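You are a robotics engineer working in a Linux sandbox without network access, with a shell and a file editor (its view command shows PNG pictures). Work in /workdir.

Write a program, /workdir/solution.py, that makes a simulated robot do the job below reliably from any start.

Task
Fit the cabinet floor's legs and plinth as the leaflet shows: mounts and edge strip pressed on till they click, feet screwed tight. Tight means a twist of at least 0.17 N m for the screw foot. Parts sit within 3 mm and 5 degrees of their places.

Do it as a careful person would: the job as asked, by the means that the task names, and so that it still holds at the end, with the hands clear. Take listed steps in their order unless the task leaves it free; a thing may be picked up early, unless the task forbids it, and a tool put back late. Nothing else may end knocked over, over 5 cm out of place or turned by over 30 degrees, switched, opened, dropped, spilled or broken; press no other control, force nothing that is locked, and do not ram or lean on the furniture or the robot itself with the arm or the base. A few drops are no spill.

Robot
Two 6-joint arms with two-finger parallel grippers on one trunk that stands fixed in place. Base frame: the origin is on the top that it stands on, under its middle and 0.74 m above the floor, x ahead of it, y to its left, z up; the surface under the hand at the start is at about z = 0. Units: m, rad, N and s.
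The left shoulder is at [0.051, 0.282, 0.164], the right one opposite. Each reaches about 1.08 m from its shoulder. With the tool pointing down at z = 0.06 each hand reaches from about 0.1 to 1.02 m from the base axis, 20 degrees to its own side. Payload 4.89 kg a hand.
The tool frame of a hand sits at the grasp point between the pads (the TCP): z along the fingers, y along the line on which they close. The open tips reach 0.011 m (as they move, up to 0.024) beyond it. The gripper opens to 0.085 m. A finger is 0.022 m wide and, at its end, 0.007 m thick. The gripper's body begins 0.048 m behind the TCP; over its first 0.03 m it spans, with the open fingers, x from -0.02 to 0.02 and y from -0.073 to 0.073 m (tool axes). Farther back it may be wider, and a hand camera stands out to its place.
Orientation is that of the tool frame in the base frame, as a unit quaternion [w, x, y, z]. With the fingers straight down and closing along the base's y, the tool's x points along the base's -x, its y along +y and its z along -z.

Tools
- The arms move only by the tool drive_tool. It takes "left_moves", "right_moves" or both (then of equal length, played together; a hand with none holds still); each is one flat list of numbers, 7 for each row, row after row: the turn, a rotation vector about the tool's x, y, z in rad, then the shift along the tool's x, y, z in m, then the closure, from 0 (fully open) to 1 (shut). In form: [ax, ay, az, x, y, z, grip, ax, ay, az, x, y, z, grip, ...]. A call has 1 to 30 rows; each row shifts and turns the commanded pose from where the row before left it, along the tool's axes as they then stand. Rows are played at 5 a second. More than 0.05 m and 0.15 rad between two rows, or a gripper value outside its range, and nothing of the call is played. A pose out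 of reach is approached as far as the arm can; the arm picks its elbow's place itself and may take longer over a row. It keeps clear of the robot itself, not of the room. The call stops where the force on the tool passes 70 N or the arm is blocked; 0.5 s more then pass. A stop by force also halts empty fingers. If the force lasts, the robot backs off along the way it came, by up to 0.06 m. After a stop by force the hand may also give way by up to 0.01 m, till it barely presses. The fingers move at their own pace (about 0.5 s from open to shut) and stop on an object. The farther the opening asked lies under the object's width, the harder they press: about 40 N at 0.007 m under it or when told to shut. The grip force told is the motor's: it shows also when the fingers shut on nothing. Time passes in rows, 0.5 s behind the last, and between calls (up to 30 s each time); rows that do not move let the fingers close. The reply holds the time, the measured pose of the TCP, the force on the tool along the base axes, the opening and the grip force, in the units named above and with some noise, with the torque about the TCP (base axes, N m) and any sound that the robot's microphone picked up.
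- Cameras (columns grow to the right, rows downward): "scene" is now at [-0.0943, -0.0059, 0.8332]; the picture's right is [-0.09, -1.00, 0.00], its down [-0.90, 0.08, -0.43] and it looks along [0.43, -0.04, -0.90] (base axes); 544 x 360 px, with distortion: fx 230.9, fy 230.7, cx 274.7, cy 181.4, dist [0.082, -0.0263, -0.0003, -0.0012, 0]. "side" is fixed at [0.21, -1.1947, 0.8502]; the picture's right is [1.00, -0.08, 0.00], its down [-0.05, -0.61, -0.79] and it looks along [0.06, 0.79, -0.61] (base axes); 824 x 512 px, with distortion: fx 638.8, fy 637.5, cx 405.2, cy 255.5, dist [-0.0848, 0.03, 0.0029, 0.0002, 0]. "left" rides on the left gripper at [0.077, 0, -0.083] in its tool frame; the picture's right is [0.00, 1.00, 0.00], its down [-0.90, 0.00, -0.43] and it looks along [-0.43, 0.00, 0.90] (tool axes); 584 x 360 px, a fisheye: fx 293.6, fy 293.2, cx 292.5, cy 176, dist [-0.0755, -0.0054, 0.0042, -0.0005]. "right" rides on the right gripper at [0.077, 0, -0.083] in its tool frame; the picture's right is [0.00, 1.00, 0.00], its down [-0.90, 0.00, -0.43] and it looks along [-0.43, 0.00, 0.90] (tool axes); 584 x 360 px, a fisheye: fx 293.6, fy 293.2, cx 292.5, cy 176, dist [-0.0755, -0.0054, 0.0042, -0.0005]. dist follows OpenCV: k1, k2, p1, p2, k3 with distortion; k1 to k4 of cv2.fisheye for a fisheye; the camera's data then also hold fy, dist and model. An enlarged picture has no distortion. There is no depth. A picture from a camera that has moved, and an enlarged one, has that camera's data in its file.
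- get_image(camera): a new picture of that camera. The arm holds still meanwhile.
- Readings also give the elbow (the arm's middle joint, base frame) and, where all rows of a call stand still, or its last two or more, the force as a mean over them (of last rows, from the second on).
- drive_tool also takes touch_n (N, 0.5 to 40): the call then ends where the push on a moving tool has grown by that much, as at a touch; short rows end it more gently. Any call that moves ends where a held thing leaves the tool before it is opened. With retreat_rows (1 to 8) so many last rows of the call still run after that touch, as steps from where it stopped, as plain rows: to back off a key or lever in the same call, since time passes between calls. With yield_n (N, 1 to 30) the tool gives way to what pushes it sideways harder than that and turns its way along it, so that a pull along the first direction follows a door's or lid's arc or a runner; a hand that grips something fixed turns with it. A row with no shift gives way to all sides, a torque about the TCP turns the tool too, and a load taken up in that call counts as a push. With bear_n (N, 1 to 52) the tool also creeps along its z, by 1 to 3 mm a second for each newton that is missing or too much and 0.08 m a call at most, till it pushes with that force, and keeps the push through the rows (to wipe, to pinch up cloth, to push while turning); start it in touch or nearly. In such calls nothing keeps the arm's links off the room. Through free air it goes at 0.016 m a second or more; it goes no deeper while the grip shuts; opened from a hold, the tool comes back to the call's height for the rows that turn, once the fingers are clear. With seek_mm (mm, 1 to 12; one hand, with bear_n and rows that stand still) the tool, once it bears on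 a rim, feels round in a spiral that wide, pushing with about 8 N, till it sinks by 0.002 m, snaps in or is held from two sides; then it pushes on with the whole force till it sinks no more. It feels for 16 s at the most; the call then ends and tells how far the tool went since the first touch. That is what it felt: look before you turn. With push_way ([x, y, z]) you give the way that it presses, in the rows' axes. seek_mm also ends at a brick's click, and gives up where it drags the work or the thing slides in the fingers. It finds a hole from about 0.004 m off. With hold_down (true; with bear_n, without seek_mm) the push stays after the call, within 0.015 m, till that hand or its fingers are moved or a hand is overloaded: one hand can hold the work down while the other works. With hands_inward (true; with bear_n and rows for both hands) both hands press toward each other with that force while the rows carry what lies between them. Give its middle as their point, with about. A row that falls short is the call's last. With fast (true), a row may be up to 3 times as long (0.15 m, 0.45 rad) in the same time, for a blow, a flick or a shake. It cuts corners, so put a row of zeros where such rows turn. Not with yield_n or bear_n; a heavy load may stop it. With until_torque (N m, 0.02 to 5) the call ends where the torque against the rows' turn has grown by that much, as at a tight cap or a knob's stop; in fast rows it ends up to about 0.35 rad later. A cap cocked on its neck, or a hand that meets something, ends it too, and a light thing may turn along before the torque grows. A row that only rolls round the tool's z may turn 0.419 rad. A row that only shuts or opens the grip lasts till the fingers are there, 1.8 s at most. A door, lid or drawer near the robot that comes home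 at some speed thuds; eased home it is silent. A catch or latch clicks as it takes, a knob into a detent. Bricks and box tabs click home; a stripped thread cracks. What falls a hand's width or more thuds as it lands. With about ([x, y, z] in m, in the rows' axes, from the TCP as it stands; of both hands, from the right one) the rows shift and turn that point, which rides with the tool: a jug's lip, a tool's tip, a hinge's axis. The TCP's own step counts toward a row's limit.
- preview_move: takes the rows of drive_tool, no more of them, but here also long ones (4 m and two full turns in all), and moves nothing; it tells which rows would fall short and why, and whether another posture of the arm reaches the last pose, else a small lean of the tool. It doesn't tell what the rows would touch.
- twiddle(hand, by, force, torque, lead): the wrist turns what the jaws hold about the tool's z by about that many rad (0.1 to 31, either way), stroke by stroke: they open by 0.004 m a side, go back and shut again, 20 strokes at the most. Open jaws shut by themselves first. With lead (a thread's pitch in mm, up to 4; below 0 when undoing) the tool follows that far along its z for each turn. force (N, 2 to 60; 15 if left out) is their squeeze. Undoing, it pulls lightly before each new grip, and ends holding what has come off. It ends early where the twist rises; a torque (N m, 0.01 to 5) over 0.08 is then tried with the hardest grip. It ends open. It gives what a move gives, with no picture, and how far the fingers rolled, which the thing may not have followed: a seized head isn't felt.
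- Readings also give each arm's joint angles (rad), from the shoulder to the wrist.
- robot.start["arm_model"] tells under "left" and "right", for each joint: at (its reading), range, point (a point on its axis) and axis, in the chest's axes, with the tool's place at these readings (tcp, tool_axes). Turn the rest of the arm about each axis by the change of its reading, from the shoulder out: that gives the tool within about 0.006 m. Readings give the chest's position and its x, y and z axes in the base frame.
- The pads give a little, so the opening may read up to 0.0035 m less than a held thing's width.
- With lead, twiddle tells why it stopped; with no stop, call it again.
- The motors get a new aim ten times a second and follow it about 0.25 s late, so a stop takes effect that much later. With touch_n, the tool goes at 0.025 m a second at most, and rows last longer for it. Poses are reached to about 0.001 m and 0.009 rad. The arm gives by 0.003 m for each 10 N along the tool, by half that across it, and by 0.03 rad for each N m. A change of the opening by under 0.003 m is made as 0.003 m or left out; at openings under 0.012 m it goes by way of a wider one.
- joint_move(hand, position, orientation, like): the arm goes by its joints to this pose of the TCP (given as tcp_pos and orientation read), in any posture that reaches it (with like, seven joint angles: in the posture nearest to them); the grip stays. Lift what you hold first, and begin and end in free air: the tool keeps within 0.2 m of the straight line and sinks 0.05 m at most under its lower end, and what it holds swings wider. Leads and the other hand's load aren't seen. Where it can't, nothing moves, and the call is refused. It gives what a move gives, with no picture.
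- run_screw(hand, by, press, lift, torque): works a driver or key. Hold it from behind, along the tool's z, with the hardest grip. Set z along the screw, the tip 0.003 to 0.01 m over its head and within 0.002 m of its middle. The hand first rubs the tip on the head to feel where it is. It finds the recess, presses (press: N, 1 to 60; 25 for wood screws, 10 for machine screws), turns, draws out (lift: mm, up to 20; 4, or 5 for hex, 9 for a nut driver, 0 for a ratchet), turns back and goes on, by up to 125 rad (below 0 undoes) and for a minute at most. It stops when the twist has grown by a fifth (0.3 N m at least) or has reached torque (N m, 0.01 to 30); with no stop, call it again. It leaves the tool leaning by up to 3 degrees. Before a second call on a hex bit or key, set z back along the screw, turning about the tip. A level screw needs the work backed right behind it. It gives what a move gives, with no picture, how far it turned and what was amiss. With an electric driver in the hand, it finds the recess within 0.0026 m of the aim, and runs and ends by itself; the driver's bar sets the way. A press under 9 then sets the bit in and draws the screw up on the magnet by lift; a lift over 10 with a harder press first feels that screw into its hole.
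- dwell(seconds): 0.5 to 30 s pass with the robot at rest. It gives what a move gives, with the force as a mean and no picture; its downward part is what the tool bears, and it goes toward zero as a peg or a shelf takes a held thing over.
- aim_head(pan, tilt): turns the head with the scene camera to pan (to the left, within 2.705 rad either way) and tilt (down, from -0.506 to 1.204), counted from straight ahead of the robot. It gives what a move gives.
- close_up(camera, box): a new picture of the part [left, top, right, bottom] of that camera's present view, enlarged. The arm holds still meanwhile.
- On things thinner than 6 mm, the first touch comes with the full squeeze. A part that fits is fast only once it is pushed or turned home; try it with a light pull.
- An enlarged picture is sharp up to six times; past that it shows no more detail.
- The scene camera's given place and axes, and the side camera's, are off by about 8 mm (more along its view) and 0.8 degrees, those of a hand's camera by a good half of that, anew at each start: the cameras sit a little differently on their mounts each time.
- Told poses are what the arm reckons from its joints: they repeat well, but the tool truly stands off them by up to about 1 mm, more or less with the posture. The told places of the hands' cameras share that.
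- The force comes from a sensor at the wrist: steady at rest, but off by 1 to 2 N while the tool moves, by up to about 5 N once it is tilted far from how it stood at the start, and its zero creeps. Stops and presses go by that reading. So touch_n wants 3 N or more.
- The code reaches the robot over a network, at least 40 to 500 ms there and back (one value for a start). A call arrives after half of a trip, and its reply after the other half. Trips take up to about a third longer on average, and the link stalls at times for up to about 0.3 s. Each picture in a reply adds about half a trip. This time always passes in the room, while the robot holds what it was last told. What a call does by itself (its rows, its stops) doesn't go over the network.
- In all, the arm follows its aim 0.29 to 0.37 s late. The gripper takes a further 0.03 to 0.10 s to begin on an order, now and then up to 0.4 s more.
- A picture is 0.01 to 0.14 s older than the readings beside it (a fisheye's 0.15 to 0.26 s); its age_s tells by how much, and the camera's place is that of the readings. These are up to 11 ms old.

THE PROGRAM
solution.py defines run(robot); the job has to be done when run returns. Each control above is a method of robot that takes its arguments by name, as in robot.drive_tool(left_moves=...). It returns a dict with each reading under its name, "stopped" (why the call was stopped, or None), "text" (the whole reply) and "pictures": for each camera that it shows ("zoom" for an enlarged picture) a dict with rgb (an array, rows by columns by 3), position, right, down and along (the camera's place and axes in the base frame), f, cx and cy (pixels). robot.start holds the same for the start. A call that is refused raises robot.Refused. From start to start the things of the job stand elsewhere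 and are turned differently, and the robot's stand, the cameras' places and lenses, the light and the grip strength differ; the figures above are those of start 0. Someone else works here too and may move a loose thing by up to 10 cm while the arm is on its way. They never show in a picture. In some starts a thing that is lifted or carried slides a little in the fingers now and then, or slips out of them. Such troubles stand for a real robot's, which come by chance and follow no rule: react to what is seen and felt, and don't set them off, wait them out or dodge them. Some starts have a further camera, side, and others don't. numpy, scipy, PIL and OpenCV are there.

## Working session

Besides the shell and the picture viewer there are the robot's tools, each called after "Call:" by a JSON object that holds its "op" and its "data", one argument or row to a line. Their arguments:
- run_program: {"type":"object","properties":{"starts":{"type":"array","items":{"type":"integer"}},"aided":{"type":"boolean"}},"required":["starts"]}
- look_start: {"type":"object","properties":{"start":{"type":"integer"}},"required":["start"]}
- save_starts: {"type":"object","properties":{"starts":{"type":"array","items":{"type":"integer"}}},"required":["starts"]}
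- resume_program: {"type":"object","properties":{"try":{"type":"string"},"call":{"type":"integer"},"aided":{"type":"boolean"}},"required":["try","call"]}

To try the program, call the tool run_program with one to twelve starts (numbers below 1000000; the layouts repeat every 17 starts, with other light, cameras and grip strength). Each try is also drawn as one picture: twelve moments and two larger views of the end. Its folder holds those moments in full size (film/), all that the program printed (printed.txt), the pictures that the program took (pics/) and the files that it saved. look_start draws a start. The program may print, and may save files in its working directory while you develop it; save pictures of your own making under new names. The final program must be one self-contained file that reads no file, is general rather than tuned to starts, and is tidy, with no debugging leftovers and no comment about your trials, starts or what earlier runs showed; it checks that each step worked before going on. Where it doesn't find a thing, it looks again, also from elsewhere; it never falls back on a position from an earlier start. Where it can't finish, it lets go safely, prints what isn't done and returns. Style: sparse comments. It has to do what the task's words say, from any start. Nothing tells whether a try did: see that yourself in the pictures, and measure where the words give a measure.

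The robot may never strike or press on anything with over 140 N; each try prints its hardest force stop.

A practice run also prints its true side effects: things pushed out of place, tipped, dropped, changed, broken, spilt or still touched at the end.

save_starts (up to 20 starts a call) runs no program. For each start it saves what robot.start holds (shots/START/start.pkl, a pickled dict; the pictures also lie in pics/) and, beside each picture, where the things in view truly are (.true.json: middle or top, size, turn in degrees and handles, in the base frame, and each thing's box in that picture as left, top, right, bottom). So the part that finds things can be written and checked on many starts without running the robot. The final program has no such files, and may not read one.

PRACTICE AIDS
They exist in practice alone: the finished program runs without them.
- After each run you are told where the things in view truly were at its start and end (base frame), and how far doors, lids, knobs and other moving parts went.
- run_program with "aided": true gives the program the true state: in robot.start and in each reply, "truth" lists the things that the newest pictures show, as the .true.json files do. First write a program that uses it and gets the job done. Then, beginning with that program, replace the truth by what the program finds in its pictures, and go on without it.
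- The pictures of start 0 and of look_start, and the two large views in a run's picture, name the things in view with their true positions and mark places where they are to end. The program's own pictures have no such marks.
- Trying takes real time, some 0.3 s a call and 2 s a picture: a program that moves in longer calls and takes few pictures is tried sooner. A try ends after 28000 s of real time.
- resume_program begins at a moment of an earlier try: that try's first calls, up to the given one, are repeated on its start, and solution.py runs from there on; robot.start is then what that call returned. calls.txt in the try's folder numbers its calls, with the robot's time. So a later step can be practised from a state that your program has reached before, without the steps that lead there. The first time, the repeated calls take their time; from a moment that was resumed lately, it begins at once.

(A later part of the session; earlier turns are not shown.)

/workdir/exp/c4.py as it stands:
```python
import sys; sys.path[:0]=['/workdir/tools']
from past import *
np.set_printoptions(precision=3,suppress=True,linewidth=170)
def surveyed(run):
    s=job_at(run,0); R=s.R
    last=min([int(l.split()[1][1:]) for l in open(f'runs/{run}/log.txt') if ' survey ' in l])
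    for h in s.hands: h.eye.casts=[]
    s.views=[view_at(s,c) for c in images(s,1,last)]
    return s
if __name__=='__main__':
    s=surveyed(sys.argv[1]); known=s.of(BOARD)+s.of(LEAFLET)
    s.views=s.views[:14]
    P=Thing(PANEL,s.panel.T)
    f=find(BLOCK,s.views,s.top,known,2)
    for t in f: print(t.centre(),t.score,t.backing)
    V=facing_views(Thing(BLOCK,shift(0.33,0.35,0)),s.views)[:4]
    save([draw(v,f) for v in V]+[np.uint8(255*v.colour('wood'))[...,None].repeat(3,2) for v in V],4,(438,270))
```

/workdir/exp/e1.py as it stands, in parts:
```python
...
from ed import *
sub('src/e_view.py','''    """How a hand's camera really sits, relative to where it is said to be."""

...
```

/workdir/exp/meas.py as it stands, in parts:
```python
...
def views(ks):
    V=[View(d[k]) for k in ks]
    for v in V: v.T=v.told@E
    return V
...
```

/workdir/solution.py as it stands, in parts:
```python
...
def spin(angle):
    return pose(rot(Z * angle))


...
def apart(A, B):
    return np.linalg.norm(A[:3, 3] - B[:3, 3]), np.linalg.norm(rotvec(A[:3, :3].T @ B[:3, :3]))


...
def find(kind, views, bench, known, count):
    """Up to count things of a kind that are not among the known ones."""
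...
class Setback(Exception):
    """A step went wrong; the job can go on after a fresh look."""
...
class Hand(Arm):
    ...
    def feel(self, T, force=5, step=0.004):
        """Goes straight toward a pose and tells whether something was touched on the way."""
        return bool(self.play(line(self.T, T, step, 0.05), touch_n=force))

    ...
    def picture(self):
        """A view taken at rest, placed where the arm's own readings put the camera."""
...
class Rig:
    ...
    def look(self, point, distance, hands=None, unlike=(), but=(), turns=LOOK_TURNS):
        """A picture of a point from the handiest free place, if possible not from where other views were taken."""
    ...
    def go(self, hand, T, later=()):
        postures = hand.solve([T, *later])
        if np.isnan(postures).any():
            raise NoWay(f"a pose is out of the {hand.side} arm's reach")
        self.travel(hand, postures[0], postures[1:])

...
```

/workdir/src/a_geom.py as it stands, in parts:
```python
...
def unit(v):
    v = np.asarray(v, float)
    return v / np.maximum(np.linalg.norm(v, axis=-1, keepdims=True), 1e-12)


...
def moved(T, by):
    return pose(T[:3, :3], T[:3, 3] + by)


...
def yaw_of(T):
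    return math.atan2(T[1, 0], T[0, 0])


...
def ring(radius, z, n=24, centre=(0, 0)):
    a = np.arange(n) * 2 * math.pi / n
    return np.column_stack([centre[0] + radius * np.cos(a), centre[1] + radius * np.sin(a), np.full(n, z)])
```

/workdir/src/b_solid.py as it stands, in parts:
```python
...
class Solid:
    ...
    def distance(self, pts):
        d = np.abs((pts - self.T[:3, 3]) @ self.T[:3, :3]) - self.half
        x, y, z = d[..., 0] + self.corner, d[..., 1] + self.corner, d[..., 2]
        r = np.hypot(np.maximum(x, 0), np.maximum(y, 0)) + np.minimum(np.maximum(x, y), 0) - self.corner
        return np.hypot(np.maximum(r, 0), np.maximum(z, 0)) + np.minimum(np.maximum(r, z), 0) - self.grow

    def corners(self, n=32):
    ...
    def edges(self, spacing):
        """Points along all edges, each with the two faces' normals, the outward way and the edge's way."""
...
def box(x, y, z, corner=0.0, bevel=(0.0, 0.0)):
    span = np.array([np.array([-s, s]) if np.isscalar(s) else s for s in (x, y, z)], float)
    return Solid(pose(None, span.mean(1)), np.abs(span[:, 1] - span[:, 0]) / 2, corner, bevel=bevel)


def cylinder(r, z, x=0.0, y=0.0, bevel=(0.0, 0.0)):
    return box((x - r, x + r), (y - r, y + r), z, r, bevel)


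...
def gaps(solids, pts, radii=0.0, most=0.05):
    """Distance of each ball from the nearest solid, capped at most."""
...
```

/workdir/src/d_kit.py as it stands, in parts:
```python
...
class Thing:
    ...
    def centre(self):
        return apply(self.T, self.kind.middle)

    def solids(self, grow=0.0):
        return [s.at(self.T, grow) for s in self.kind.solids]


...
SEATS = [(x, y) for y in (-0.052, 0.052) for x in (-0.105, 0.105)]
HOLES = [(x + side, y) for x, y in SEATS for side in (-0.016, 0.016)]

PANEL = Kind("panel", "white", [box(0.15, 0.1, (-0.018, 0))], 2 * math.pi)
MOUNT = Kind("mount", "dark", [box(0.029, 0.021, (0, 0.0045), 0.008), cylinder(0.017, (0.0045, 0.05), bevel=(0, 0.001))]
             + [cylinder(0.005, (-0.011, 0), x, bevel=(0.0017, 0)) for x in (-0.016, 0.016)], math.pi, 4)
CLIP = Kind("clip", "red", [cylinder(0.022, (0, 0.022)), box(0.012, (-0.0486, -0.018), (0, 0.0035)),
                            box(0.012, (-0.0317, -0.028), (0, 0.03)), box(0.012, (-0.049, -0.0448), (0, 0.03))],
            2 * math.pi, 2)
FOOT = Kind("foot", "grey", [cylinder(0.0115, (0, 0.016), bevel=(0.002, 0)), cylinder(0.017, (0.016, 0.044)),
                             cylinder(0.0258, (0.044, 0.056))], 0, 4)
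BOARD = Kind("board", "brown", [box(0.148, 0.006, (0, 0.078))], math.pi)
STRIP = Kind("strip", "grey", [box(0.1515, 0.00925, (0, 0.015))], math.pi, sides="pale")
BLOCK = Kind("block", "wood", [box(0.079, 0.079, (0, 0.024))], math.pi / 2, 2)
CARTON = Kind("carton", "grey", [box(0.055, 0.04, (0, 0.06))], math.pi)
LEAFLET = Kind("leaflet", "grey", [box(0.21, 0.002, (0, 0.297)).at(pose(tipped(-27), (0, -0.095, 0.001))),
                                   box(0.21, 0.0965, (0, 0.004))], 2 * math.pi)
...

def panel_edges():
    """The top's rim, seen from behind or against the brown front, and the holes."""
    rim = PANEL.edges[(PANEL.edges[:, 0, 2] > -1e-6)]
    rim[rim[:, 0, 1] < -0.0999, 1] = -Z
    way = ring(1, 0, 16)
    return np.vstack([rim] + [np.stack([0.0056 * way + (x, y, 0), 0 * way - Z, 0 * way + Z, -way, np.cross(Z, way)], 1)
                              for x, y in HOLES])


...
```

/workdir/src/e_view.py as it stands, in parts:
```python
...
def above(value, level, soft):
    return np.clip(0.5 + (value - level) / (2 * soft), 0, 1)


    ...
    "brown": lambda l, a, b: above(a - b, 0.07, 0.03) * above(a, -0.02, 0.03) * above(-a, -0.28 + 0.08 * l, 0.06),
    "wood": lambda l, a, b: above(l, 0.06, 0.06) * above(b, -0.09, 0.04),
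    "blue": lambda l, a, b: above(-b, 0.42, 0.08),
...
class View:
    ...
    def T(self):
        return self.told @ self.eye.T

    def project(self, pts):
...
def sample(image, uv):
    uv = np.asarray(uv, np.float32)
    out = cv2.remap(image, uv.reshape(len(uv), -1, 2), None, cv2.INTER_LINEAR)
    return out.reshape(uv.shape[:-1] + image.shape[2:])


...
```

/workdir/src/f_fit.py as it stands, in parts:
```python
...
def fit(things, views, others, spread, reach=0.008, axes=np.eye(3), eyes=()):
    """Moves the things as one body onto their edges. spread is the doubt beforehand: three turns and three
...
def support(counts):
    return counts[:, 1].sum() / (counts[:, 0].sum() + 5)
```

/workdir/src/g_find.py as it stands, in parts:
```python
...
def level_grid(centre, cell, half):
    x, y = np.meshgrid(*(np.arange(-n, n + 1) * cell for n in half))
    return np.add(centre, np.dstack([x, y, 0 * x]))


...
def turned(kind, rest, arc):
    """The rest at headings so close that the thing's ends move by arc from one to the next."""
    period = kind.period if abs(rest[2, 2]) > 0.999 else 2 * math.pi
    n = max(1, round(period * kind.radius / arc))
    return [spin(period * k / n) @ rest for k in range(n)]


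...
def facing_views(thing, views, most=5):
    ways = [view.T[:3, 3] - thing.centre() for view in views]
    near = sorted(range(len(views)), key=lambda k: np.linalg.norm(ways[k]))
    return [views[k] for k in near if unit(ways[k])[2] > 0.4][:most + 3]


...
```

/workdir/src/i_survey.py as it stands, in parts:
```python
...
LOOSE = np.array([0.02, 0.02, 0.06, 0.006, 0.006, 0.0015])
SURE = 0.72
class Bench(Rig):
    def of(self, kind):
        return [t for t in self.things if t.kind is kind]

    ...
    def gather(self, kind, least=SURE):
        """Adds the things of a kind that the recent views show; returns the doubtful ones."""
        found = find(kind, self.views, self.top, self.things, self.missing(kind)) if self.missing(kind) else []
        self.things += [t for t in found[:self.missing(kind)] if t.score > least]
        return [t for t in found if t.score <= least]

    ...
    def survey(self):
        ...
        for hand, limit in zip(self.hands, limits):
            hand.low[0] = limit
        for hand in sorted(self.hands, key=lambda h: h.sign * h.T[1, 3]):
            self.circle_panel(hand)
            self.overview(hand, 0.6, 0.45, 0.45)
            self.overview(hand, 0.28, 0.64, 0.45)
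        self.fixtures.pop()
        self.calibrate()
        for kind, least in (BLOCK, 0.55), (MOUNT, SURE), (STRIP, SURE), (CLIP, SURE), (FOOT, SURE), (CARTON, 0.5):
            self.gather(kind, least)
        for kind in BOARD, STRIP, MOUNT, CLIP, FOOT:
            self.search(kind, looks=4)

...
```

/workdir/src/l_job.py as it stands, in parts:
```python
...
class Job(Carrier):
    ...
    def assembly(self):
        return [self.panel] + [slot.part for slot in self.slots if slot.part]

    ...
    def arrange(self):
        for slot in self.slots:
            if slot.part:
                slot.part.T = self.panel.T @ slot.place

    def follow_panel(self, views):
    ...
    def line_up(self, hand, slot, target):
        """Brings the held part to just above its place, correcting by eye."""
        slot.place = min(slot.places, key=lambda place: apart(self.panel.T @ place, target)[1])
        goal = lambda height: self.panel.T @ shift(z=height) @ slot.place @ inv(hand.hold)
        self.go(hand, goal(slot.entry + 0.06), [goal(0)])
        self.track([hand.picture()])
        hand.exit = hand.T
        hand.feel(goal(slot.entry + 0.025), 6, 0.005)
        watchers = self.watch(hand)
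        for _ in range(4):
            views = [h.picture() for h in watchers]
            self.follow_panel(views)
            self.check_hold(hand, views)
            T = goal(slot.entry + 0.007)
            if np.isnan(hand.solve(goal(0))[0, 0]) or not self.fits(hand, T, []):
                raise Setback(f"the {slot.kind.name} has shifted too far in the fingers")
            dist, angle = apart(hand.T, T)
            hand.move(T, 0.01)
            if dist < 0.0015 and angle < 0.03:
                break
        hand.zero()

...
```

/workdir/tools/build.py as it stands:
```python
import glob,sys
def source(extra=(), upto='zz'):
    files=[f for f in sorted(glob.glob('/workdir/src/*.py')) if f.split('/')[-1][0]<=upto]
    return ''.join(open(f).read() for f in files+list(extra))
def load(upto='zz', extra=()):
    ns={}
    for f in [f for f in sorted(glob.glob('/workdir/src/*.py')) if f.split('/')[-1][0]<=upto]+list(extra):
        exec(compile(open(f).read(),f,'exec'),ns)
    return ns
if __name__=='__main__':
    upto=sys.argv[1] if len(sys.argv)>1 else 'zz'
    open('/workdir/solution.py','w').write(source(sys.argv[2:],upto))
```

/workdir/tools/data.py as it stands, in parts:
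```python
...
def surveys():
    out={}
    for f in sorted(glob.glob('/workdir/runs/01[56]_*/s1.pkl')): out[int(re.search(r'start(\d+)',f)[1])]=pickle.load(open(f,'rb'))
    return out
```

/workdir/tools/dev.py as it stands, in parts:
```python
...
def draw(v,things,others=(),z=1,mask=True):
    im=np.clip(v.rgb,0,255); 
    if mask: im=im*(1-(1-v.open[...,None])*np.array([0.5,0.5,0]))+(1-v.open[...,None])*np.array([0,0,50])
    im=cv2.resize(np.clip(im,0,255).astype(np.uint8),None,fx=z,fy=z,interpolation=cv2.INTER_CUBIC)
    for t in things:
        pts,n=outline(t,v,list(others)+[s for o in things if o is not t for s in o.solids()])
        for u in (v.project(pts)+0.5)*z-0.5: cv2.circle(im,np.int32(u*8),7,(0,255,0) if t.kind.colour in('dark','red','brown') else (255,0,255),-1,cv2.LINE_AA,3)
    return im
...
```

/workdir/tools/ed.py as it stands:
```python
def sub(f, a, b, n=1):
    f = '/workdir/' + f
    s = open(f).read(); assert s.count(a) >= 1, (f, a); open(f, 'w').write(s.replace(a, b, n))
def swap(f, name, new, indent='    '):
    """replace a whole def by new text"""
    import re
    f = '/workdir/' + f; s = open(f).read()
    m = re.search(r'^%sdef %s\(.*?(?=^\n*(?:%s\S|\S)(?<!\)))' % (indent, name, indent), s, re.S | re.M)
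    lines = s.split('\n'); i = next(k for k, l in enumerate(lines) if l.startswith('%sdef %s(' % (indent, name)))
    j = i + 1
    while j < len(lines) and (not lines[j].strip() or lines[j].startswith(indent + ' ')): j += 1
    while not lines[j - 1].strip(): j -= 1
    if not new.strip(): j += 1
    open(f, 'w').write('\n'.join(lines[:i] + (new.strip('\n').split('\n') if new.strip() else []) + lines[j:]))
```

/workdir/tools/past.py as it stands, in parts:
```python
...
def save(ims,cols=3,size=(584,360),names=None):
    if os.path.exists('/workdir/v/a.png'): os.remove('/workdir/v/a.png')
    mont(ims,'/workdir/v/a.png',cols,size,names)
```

View /workdir/v/a.png

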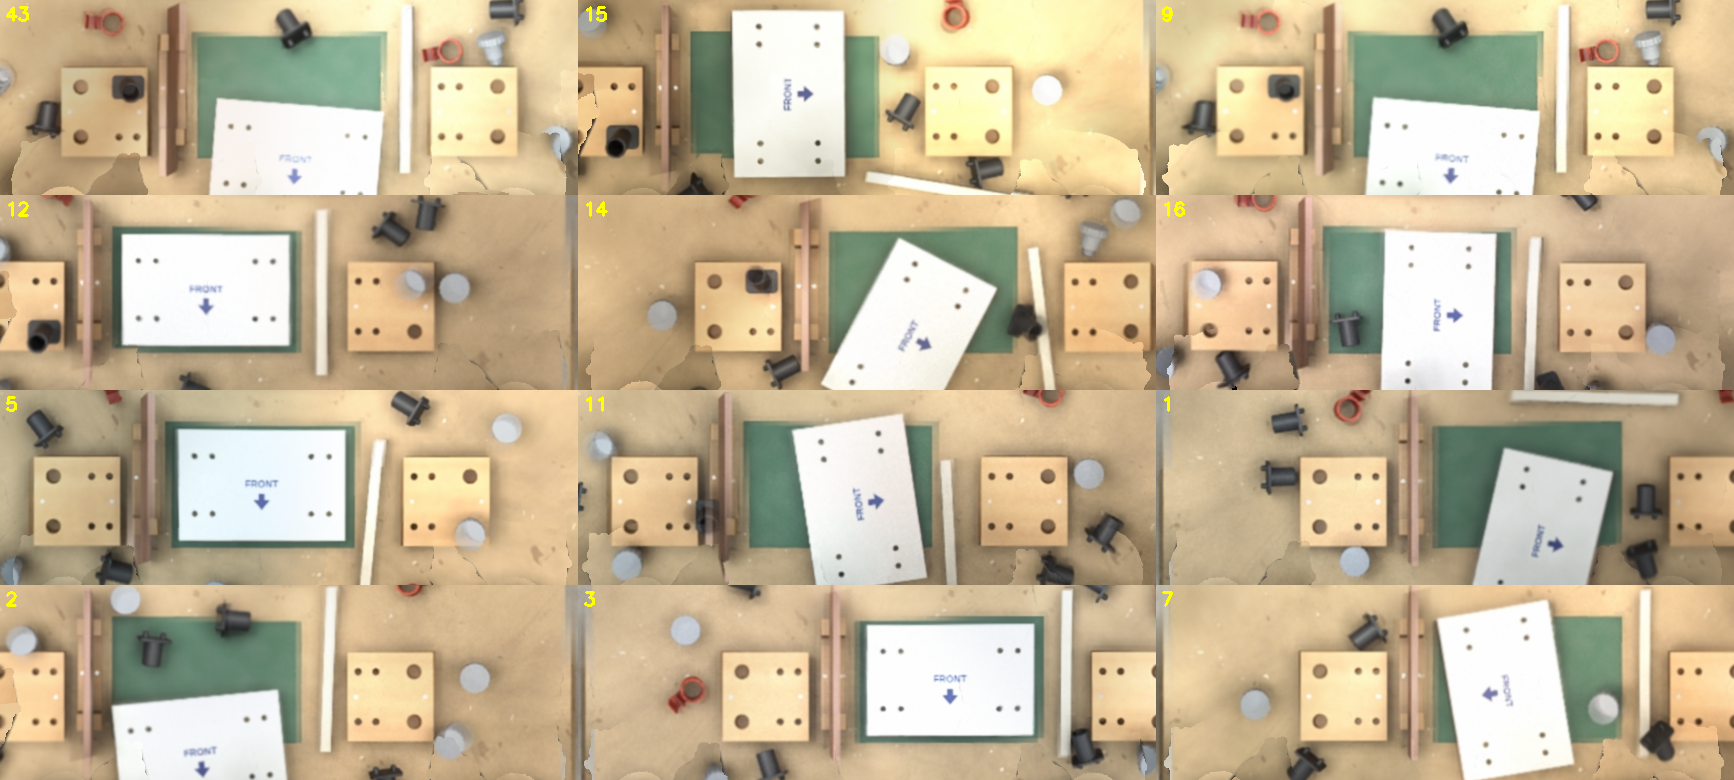

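```bash
cd /workdir && cat > exp/e2.py <<'EOF'
import sys; sys.path[:0]=['/workdir/tools']
from ed import *
sub('src/d_kit.py','''HOLES = [(x + side, y) for x, y in SEATS for side in (-0.016, 0.016)]
''','''HOLES = [(x + side, y, 0.0056) for x, y in SEATS for side in (-0.016, 0.016)]
SOCKETS = [(x, y, r) for x, r in ((-0.0595, 0.0062), (-0.0275, 0.0062), (0.043, 0.0128)) for y in (-0.045, 0.045)]
''')
sub('src/d_kit.py','''[box(0.079, 0.079, (0, 0.024))], math.pi / 2, 2)''','''[box(0.079, 0.079, (0, 0.024))], 2 * math.pi, 2)''')
s=open('/workdir/src/d_kit.py').read()
s=s[:s.index('def panel_edges')]+'''def top_edges(kind, holes):
    """The rim of a slab's top and of the holes in it."""
    top, way = kind.corners[0][:, 2].max(), ring(1, 0, 16)
    return np.vstack([kind.edges[kind.edges[:, 0, 2] > top - 1e-6]] + [
        np.stack([r * way + (x, y, top), 0 * way - Z, 0 * way + Z, -way, np.cross(Z, way)], 1) for x, y, r in holes])


# These rims also show against the slab's own side: the panel's brown front and all sides of a block.
PANEL.edges, BLOCK.edges = top_edges(PANEL, HOLES), top_edges(BLOCK, SOCKETS)
PANEL.edges[PANEL.edges[:, 0, 1] < -0.0999, 1] = -Z
BLOCK.edges[:, 1:3] = Z, -Z
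'''
open('/workdir/src/d_kit.py','w').write(s)
sub('src/e_view.py','''above(l, 0.06, 0.06) * above(b, -0.09, 0.04)''','''above(l, -0.15, 0.15) * above(b, -0.2, 0.05)''')
open('/workdir/src/g_find.py','a').write('''

def find_blocks(views, bench, known):
    """The wooden blocks, which have the bench's colour and are told by the pattern of their holes."""
    cell, half, seen, dark = 0.003, 28, 0.2, 0
    grid = level_grid((0.36, 0, 0.024), cell, (150, 270))
    for view in views:
        uv, way = view.project(grid), grid - view.T[:3, 3]
        weight = sample(view.open, uv) * above(-unit(way)[..., 2], 0.7, 0.1)
        dent = cv2.morphologyEx(sample(view.shades[..., 0], uv), cv2.MORPH_BLACKHAT, np.ones((13, 13)))
        seen, dark = seen + weight, dark + weight * above(dent, 0.2, 0.15)
    dark, patch = np.float32(dark / seen), level_grid((0, 0, 0), cell, (half, half))
    poses, holes = turned(BLOCK, np.eye(4), 0.006), [cylinder(r, 1, x, y) for x, y, r in SOCKETS]
    patterns = [np.float32(above(-gaps(holes, patch @ T[:3, :3]), 0, cell / 2)) for T in poses]
    inner, rim = zip(*((p, cv2.dilate(p, None, iterations=3) - p) for p in patterns))
    scores = np.array([cv2.filter2D(dark, -1, p / p.sum() - r / r.sum()) for p, r in zip(inner, rim)])
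    scores *= bench.distance(grid) < -0.05
    found = []
    while len(found) < BLOCK.count + 1:
        k, row, col = np.unravel_index(scores.argmax(), scores.shape)
        block = Thing(BLOCK, moved(poses[k], grid[row, col] * (1, 1, 0)), scores.max())
        block.backing = support(fit([block], facing_views(block, views), [s for t in known for s in t.solids()], LOOSE * (0.1, 0.1, 1, 1, 1, 0.1), 0.005))
        scores *= np.linalg.norm(grid - grid[row, col], axis=2) > 0.14
        found.append(block)
    return found
''')
EOF
cp -r src /tmp/src_bak; python exp/e2.py; cat > exp/c6.py <<'EOF'
import sys; sys.path[:0]=['/workdir/tools','/workdir/exp']
from c4 import *
import pickle,time
S=pickle.load(open('exp/surveys.pkl','rb'))
for n in (map(int,sys.argv[1:]) if sys.argv[1:] else S):
    s=surveyed(S[n]); t0=time.time(); V=s.views[:16]
    f=find_blocks(V,s.top,s.of(BOARD)+s.of(LEAFLET))
    old=s.of(BLOCK)
    print(n,'%.1fs'%(time.time()-t0),' '.join('%d/%d(%d,%d y%d%s)'%(100*t.score,100*t.backing,*1000*t.T[:2,3],round(math.degrees(yaw_of(t.T))),''.join(' d%.1f'%(1000*d) for o in old for d in [np.linalg.norm(o.centre()-t.centre())] if d<0.05)) for t in f),flush=True)
if sys.argv[1:]: save([draw(v,f,z=2) for t in f[:2] for v in facing_views(t,V)[:2]],2,(876,540))
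EOF
OMP_NUM_THREADS=1 python exp/c6.py
```

```text
43 1.6s 82/89(300,-333 y-90 d0.6) 59/86(299,332 y90) 35/17(440,-313 y173)
42 1.5s 78/85(298,-382 y-90 d0.4) 76/96(298,282 y90 d1.8) 34/14(353,-239 y-74)
41 1.5s 77/81(300,-483 y-90 d1.2) 76/96(300,182 y90 d2.2) 38/5(245,-66 y33)
40 1.5s 76/83(247,-435 y-90 d4.2) 74/94(249,233 y90 d4.3) 39/7(295,53 y92)
38 1.5s 78/81(299,-482 y-90 d0.9) 75/96(300,183 y90 d2.3) 37/9(231,-38 y19)
37 1.5s 80/90(300,-482 y-90 d0.4) 79/97(300,183 y90 d0.5) 37/8(538,-493 y162)
36 1.5s 78/85(299,-183 y-90 d1.1) 71/81(299,482 y90 d4.5) 36/16(191,-43 y4)
35 1.5s 78/77(297,-484 y-90 d2.1) 77/97(298,182 y90 d0.1) 42/35(689,-235 y24)
34 1.5s 80/82(299,-383 y-90 d0.4) 75/95(300,281 y90 d1.9) 37/9(361,-165 y-24)
33 1.5s 80/88(299,-282 y-90 d0.4) 54/80(299,383 y90 d1.3) 43/10(343,-38 y-158)
23 1.6s 78/83(249,-432 y-90 d1.2) 76/93(249,232 y90 d4.5) 37/4(235,-85 y-180)
9 1.5s 79/90(300,-334 y-90 d0.9) 59/82(300,332 y90 d0.7) 35/11(351,-180 y-132)
7 1.5s 76/94(300,182 y90 d1.6) 76/86(300,-482 y-90 d0.8) 39/5(243,-66 y33)
6 1.5s 75/86(250,-432 y-90 d0.7) 74/93(250,233 y90 d4.0) 38/8(239,-45 y-177)
3 1.4s 79/93(300,-482 y-90 d0.4) 76/98(299,183 y90 d1.0) 40/20(121,-395 y62)
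28 1.5s 80/87(299,-282 y-90 d0.6) 75/83(300,382 y90 d0.7) 37/3(358,-29 y-150)
27 1.5s 77/97(299,183 y90 d1.0) 70/92(298,-484 y-90 d3.4) 40/7(119,-191 y-6)
2 1.4s 78/87(299,-182 y-90 d0.4) 70/80(299,483 y90 d0.8) 37/13(190,-44 y3)
18 1.5s 79/87(299,-483 y-90 d1.2) 76/97(300,181 y90 d2.2) 40/5(272,-237 y-173)
16 1.5s 75/86(298,-285 y-90) 49/69(300,382 y90 d1.6) 43/11(342,-40 y-158)
15 1.5s 78/86(300,-183 y-90 d0.6) 55/64(299,482 y90 d3.5) 30/15(122,-233 y-10)
14 1.5s 75/88(299,-433 y-90 d1.6) 58/74(299,230 y90 d2.7) 39/1(271,-145 y178)
12 1.5s 53/73(299,-183 y-90 d0.7) 52/76(300,482 y90 d4.9) 34/13(511,-213 y-164)
8 1.5s 80/85(299,-383 y-90 d0.7) 76/98(300,282 y90 d2.0) 33/12(354,-238 y-74)
5 1.5s 77/96(300,381 y90 d1.4) 53/70(299,-283 y-90 d0.2) 33/5(240,63 y-57)
13 1.5s 78/82(300,-381 y-90 d0.8) 76/95(300,283 y90 d1.9) 40/8(501,373 y-108)
4 1.6s 78/96(299,182 y90 d1.7) 77/79(298,-483 y-90 d1.1) 38/4(233,-37 y19)
11 1.5s 79/90(299,-283 y-90 d0.8) 75/78(300,383 y90 d2.5) 39/8(362,-28 y-147)
10 1.5s 79/90(300,-482 y-90 d1.1) 77/95(300,182 y90 d0.6) 40/7(120,-193 y-4)
1 1.6s 78/90(299,-482 y-90 d1.0) 74/96(299,183 y90 d0.6) 42/8(189,-252 y12)
0 1.5s 78/82(299,-382 y-90 d0.7) 76/95(299,282 y90 d3.7) 37/8(361,-164 y-24)
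```

```bash
cd /workdir && cat > exp/e3.py <<'EOF'
import sys; sys.path[:0]=['/workdir/tools']
from ed import *
swap('src/g_find.py','find_blocks','''
def find_blocks(views, bench, known):
    """The wooden blocks, which have the bench's colour and are told by the pattern of their holes."""
    cell, seen, dark = 0.003, 0.2, 0
    grid, patch = level_grid((0.36, 0, 0.024), cell, (150, 270)), level_grid((0, 0, 0), cell, (28, 28))
    for view in views:
        uv, way = view.project(grid), grid - view.T[:3, 3]
        weight = sample(view.open, uv) * above(-unit(way)[..., 2], 0.7, 0.1)
        dent = cv2.morphologyEx(sample(view.shades[..., 0], uv), cv2.MORPH_BLACKHAT, np.ones((13, 13)))
        seen, dark = seen + weight, dark + weight * above(dent, 0.2, 0.15)
    poses, holes, scores = turned(BLOCK, np.eye(4), 0.006), [cylinder(r, 1, x, y) for x, y, r in SOCKETS], []
    for T in poses:
        inner = np.float32(above(-gaps(holes, patch @ T[:3, :3]), 0, cell / 2))
        rim = cv2.dilate(inner, None, iterations=3) - inner
        scores.append(cv2.filter2D(np.float32(dark / seen), -1, inner / inner.sum() - rim / rim.sum()))
    scores, found = np.array(scores) * (bench.distance(grid) < -0.05), []
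    blockers, spread = [s for t in known for s in t.solids()], (0.002, 0.002, 0.06, 0.005, 0.005, 0.0002)
    for _ in range(BLOCK.count + 3):
        k, row, col = np.unravel_index(scores.argmax(), scores.shape)
        block = Thing(BLOCK, moved(poses[k], grid[row, col] * (1, 1, 0)))
        block.score = support(fit([block], facing_views(block, views), blockers, spread, 0.005))
        scores *= np.linalg.norm(grid - grid[row, col], axis=2) > (0.14 if block.score > 0.5 else 0.03)
        found.append(block)
    return [t for t in sorted(found, key=lambda t: -t.score)[:BLOCK.count] if t.score > 0.5]
''',indent='')
sub('src/i_survey.py','''        for kind, least in (BLOCK, 0.55), (MOUNT, SURE), (STRIP, SURE), (CLIP, SURE), (FOOT, SURE), (CARTON, 0.5):
            self.gather(kind, least)
''','''        self.things += find_blocks(self.views, self.top, self.things)
        for kind, least in (MOUNT, SURE), (STRIP, SURE), (CLIP, SURE), (FOOT, SURE), (CARTON, 0.5):
            self.gather(kind, least)
''')
EOF
python exp/e3.py; OMP_NUM_THREADS=1 python exp/c6.py 43 16 12 15; grep -E "SETBACK" runs/037_start{23,33,34,35,36,37,38,40,41,42}/log.txt | grep -v " seat " | cut -c1-150
```

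```text
43 2.7s 89/0(300,-333 y-90 d0.6) 86/0(299,332 y90)
16 2.3s 86/0(298,-285 y-90) 68/0(300,382 y90 d1.4)
12 2.3s 76/0(300,482 y90 d4.8) 73/0(299,-183 y-90 d0.6)
15 2.2s 85/0(300,-183 y-90 d0.6) 65/0(299,482 y90 d3.5)
runs/037_start23/log.txt:  905 #402 track SETBACK the panel was not where it had been
runs/037_start34/log.txt:  903 #456 take SETBACK the fingers met something on the way to a strip
runs/037_start35/log.txt: 1087 #726 track SETBACK the panel was not where it had been
runs/037_start41/log.txt:  183 #85 take SETBACK the right arm was held up (stopped in row 7 (right hand): the held thing left the tool; the commanded 
runs/037_start41/log.txt:  243 #119 take SETBACK a mount was not gripped well
runs/037_start41/log.txt:  258 #126 take SETBACK the right arm was held up (stopped in row 4 (right hand): the held thing left the tool; the commanded
runs/037_start41/log.txt:  419 #217 take SETBACK the right arm was held up (stopped in row 7 (right hand): the held thing left the tool; the commanded
```

View /workdir/v/a.png

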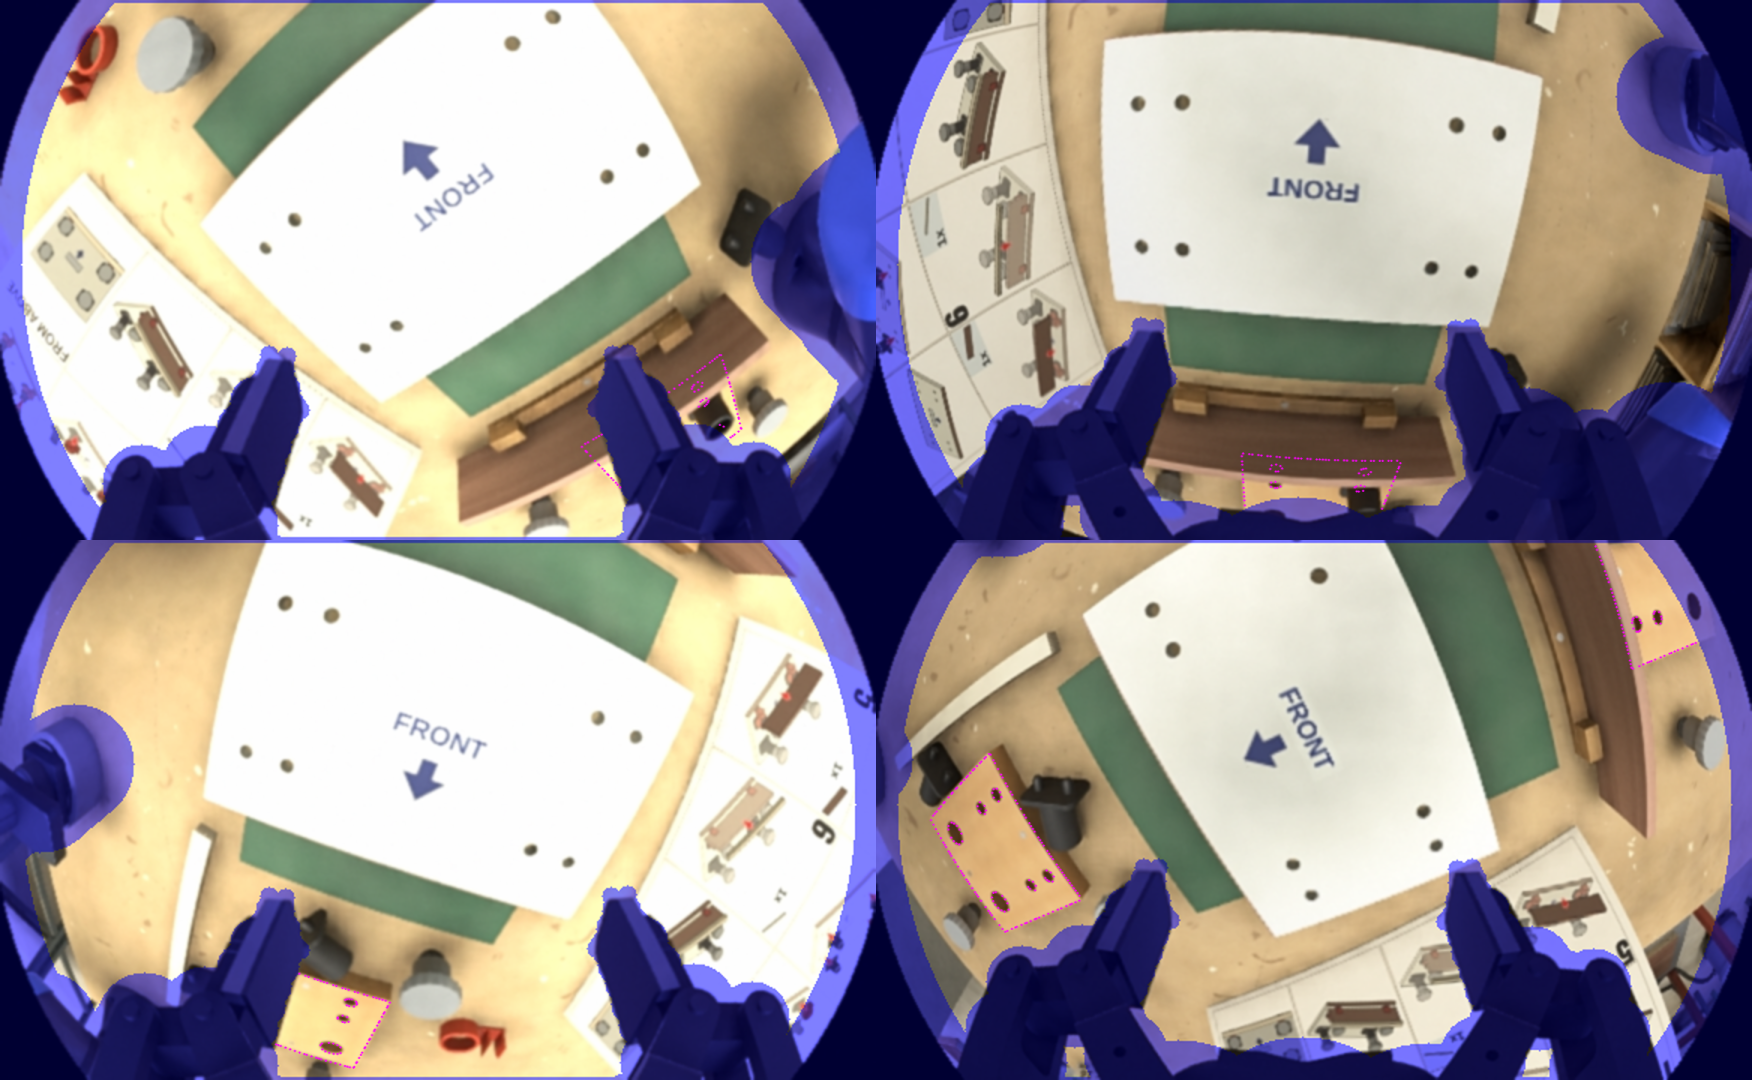

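```bash
cd /workdir && cat tools/lf.sh; bash tools/lf.sh 037_start23 396 410 | cut -c1-200; echo; bash tools/lf.sh 037_start35 720 735 | cut -c1-200; echo; bash tools/lf.sh 037_start34 450 464 | cut -c1-200; grep -E "fill|relatch|true_up|survey" runs/037_start35/log.txt | cut -c1-110
```

```text
#!/bin/bash
# lf.sh RUN FROM TO [grep -v pattern]
awk -v a=$2 -v b=$3 '{n=substr($2,2)+0} n>=a && n<=b' /workdir/runs/$1/log.txt | grep -v -E "${4:-@@@}" | sed -E "s/stopped in row ([0-9]+) \([a-z]+ hand\): (.{0,28}).*/STOP\1 \2/; s/ +/ /g; s/'//g; s/, /,/g; s/until_torque: 0.16//; s/ q5 [-0-9.]+//" | cut -c1-${W:-170}
 893 #396 take True gap 51.7 
 898 #398 follow_panel False err (-0.4,0.6,0.4) yaw -0.1 tilt 0.4/0 at (302.6,-63.4,21.4) 90.9 
 901 #400 look (302.6,-63.4,61.4) True 
 905 #402 look (302.6,-63.4,61.4) True 
 905 #402 follow_panel True err (-0.2,0.0,0.3) yaw -0.1 tilt 0.3/0 at (302.8,-64.0,21.3) 90.9 
 905 #402 track SETBACK the panel was not where it had been
 905 #402 seat SETBACK the panel was not where it had been
 910 #404 check_hold 0.89 err (-2.8,1.3,0.1) yaw 0.0 tilt 72.8/72 hold (1.6,6.0,58.5) 
 916 #406 l {touch_n: 4} 12 p (584.7,307.4,33.9) F [0.3,0.1,-0.9] T [-0.04,0.12,0.04] gap 0.0517 STOP12 the force on the tool change
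 919 #409 inspect err (-2.5,0.0,-1.1) yaw 0.0 tilt 72.2/73 
 919 #409 next_move left foot (560.5,318.0,18.9) cost 2.6 w51 lean 22,50 FINAL to (252.5,-170.0,54.9) 

 1087 #726 look (227.2,-169.8,62.1) True 
 1087 #726 follow_panel True err (-2.6,-0.4,-0.1) yaw -0.2 tilt 0.3/0 at (226.5,-170.4,20.9) -13.2 
 1087 #726 track SETBACK the panel was not where it had been
 1087 #726 seat SETBACK the panel was not where it had been
 1092 #728 check_hold 0.79 err (1.7,0.6,-0.9) yaw 0.0 tilt 71.4/72 hold (6.0,3.1,59.2) 
 1097 #730 r {touch_n: 4} 12 p (475.2,-550.1,35.0) F [0.4,0.4,0.1] T [-0.11,-0.01,-0.04] gap 0.0515 STOP12 the force on the tool change
 1100 #733 inspect err (-0.2,0.8,0.3) yaw 0.0 tilt 72.7/73 
 1100 #733 next_move right foot (498.8,-539.2,20.3) cost 2.6 w51 lean 23,50 FINAL to (112.5,-197.0,55.5) 

 890 #450 look (263.8,-138.8,67.5) True 
 892 #452 look (263.8,-138.8,67.5) True 
 892 #452 follow_panel True err (0.3,-0.6,-0.6) yaw 0.3 tilt 0.3/0 at (276.3,-49.6,20.4) -7.7 
 892 #452 track_plinth 0.94 err (-0.3,-0.3,-0.0) yaw 0.4 tilt 5.8/6 off (0.9,0.7,-0.9) lean 6.1 
 892 #452 next_move right strip (271.7,-261.1,8.2) cost 1.6 w18 lean 0,6 FINAL to (264.5,-145.1,93.9) 
 898 #454 inspect err (-0.6,-0.2,0.7) yaw -0.4 tilt 0.1/0 
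 903 #456 r {touch_n: 6} 13 p (270.9,-261.0,38.2) F [0.0,0.7,0.8] T [-0.16,0.01,-0.02] gap 0.0325 STOP12 the force on the tool change
 903 #456 take SETBACK the fingers met something on the way to a strip
 906 #458 next_move left strip (271.4,-261.2,7.7) cost 1.7 w18 lean 0,6 FINAL to (264.5,-145.1,93.9) 
 918 #464 look (271.4,-261.2,7.7) True 
 918 #464 review err (0.6,0.4,0.3) yaw 0.1 tilt 0.2/0 
 918 #464 inspect err (0.6,0.4,0.3) yaw 0.1 tilt 0.2/0 
 918 #464 take False gap 33.1 
 918 #464 next_move left strip (311.6,-272.6,8.3) cost 1.9 w18 lean 0,6 FINAL to (264.5,-145.1,93.9) 
  151 #94 survey pa87(227.5,-170.4,11.9) bo85(339.3,61.2,46.4) le93(630,-96,133.3) bl78(298.9,182.9,12.1) bl75
  220 #133 fill ======== mount True loose 0 [2.6s]
  286 #185 fill ======== mount True loose 0 [2.3s]
  381 #242 fill ======== mount True loose 0 [4.0s]
  488 #313 fill ======== mount True loose 0 [4.0s]
  539 #354 fill ======== clip True loose 0 
  590 #395 fill ======== clip True loose 0 
  713 #476 fill ======== foot True loose 0 [2.7s]
  840 #564 fill ======== foot True loose 1 [2.2s]
  866 #579 relatch (136.6,-95.3,83.2) loose 0 
  978 #645 fill ======== foot True loose 1 
 1010 #670 relatch (317.9,-244.4,83.6) loose 0 
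 1217 #806 fill ======== foot True loose 1 [4.3s]
 1244 #821 relatch (114.7,-196.5,83.0) loose 0 
 1287 #859 fill ======== board True loose 0 [2.1s]
 1350 #905 fill ======== strip True loose 0 
 1356 #909 true_up True fl(229,-170,12 t0) cl(111,-212,41 t1) cl(316,-260,41 t1) bo(208,-260,69 t1) mo(138,-96
```

```bash
cd /workdir && cat > exp/e4.py <<'EOF'
import sys; sys.path[:0]=['/workdir/tools']
from ed import *
swap('src/l_job.py','track','''
    def find_panel(self):
        """Looks for the panel from farther off; tells whether it was found."""
        self.views = []
        for _ in range(2):
            self.look(self.panel.T[:3, 3] + 0.04 * Z, 0.38, unlike=self.views, but=self.assembly())
        if self.follow_panel(self.views):
            return True
        for seen in find(PANEL, self.views, self.top, [t for t in self.things if t not in self.assembly()], 1)[:1]:
            self.panel.T = min(seen.T, seen.T @ spin(math.pi), key=lambda T: apart(T, self.panel.T)[1])
            self.arrange()
        return self.follow_panel(self.views)

    def track(self, views):
        """Follows the panel, which slides a little whenever it is worked on."""
        if not self.follow_panel(views):
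            self.find_panel()
            raise Setback("the panel was not where it had been")
''')
sub('src/l_job.py','''        self.track([hand.picture()])
        hand.exit = hand.T
        hand.feel(goal(slot.entry + 0.025), 6, 0.005)
''','''        if not self.follow_panel([hand.picture()]):
            if not self.find_panel():
                raise Setback("the panel was not found")
            self.go(hand, goal(slot.entry + 0.06), [goal(0)])
        hand.exit = hand.T
        hand.feel(goal(slot.entry + 0.025), 6, 0.005)
''')
EOF
python exp/e4.py; python tools/build.py zz exp/dbg.py; cp solution.py exp/sol_038.py; OMP_NUM_THREADS=1 timeout 300 python exp/smoke.py 3 2>&1 | tail -5
```

```text
m True 118/1s | m True 156/1s | m True 217/3s | m True 274/3s | c True 315/1s | c True 353/1s | f True 464/3s | f True 574/2s | f True 685/1s | f True 794/1s | b True 828/1s | s True 894/1s | end 900.0000000000381
```

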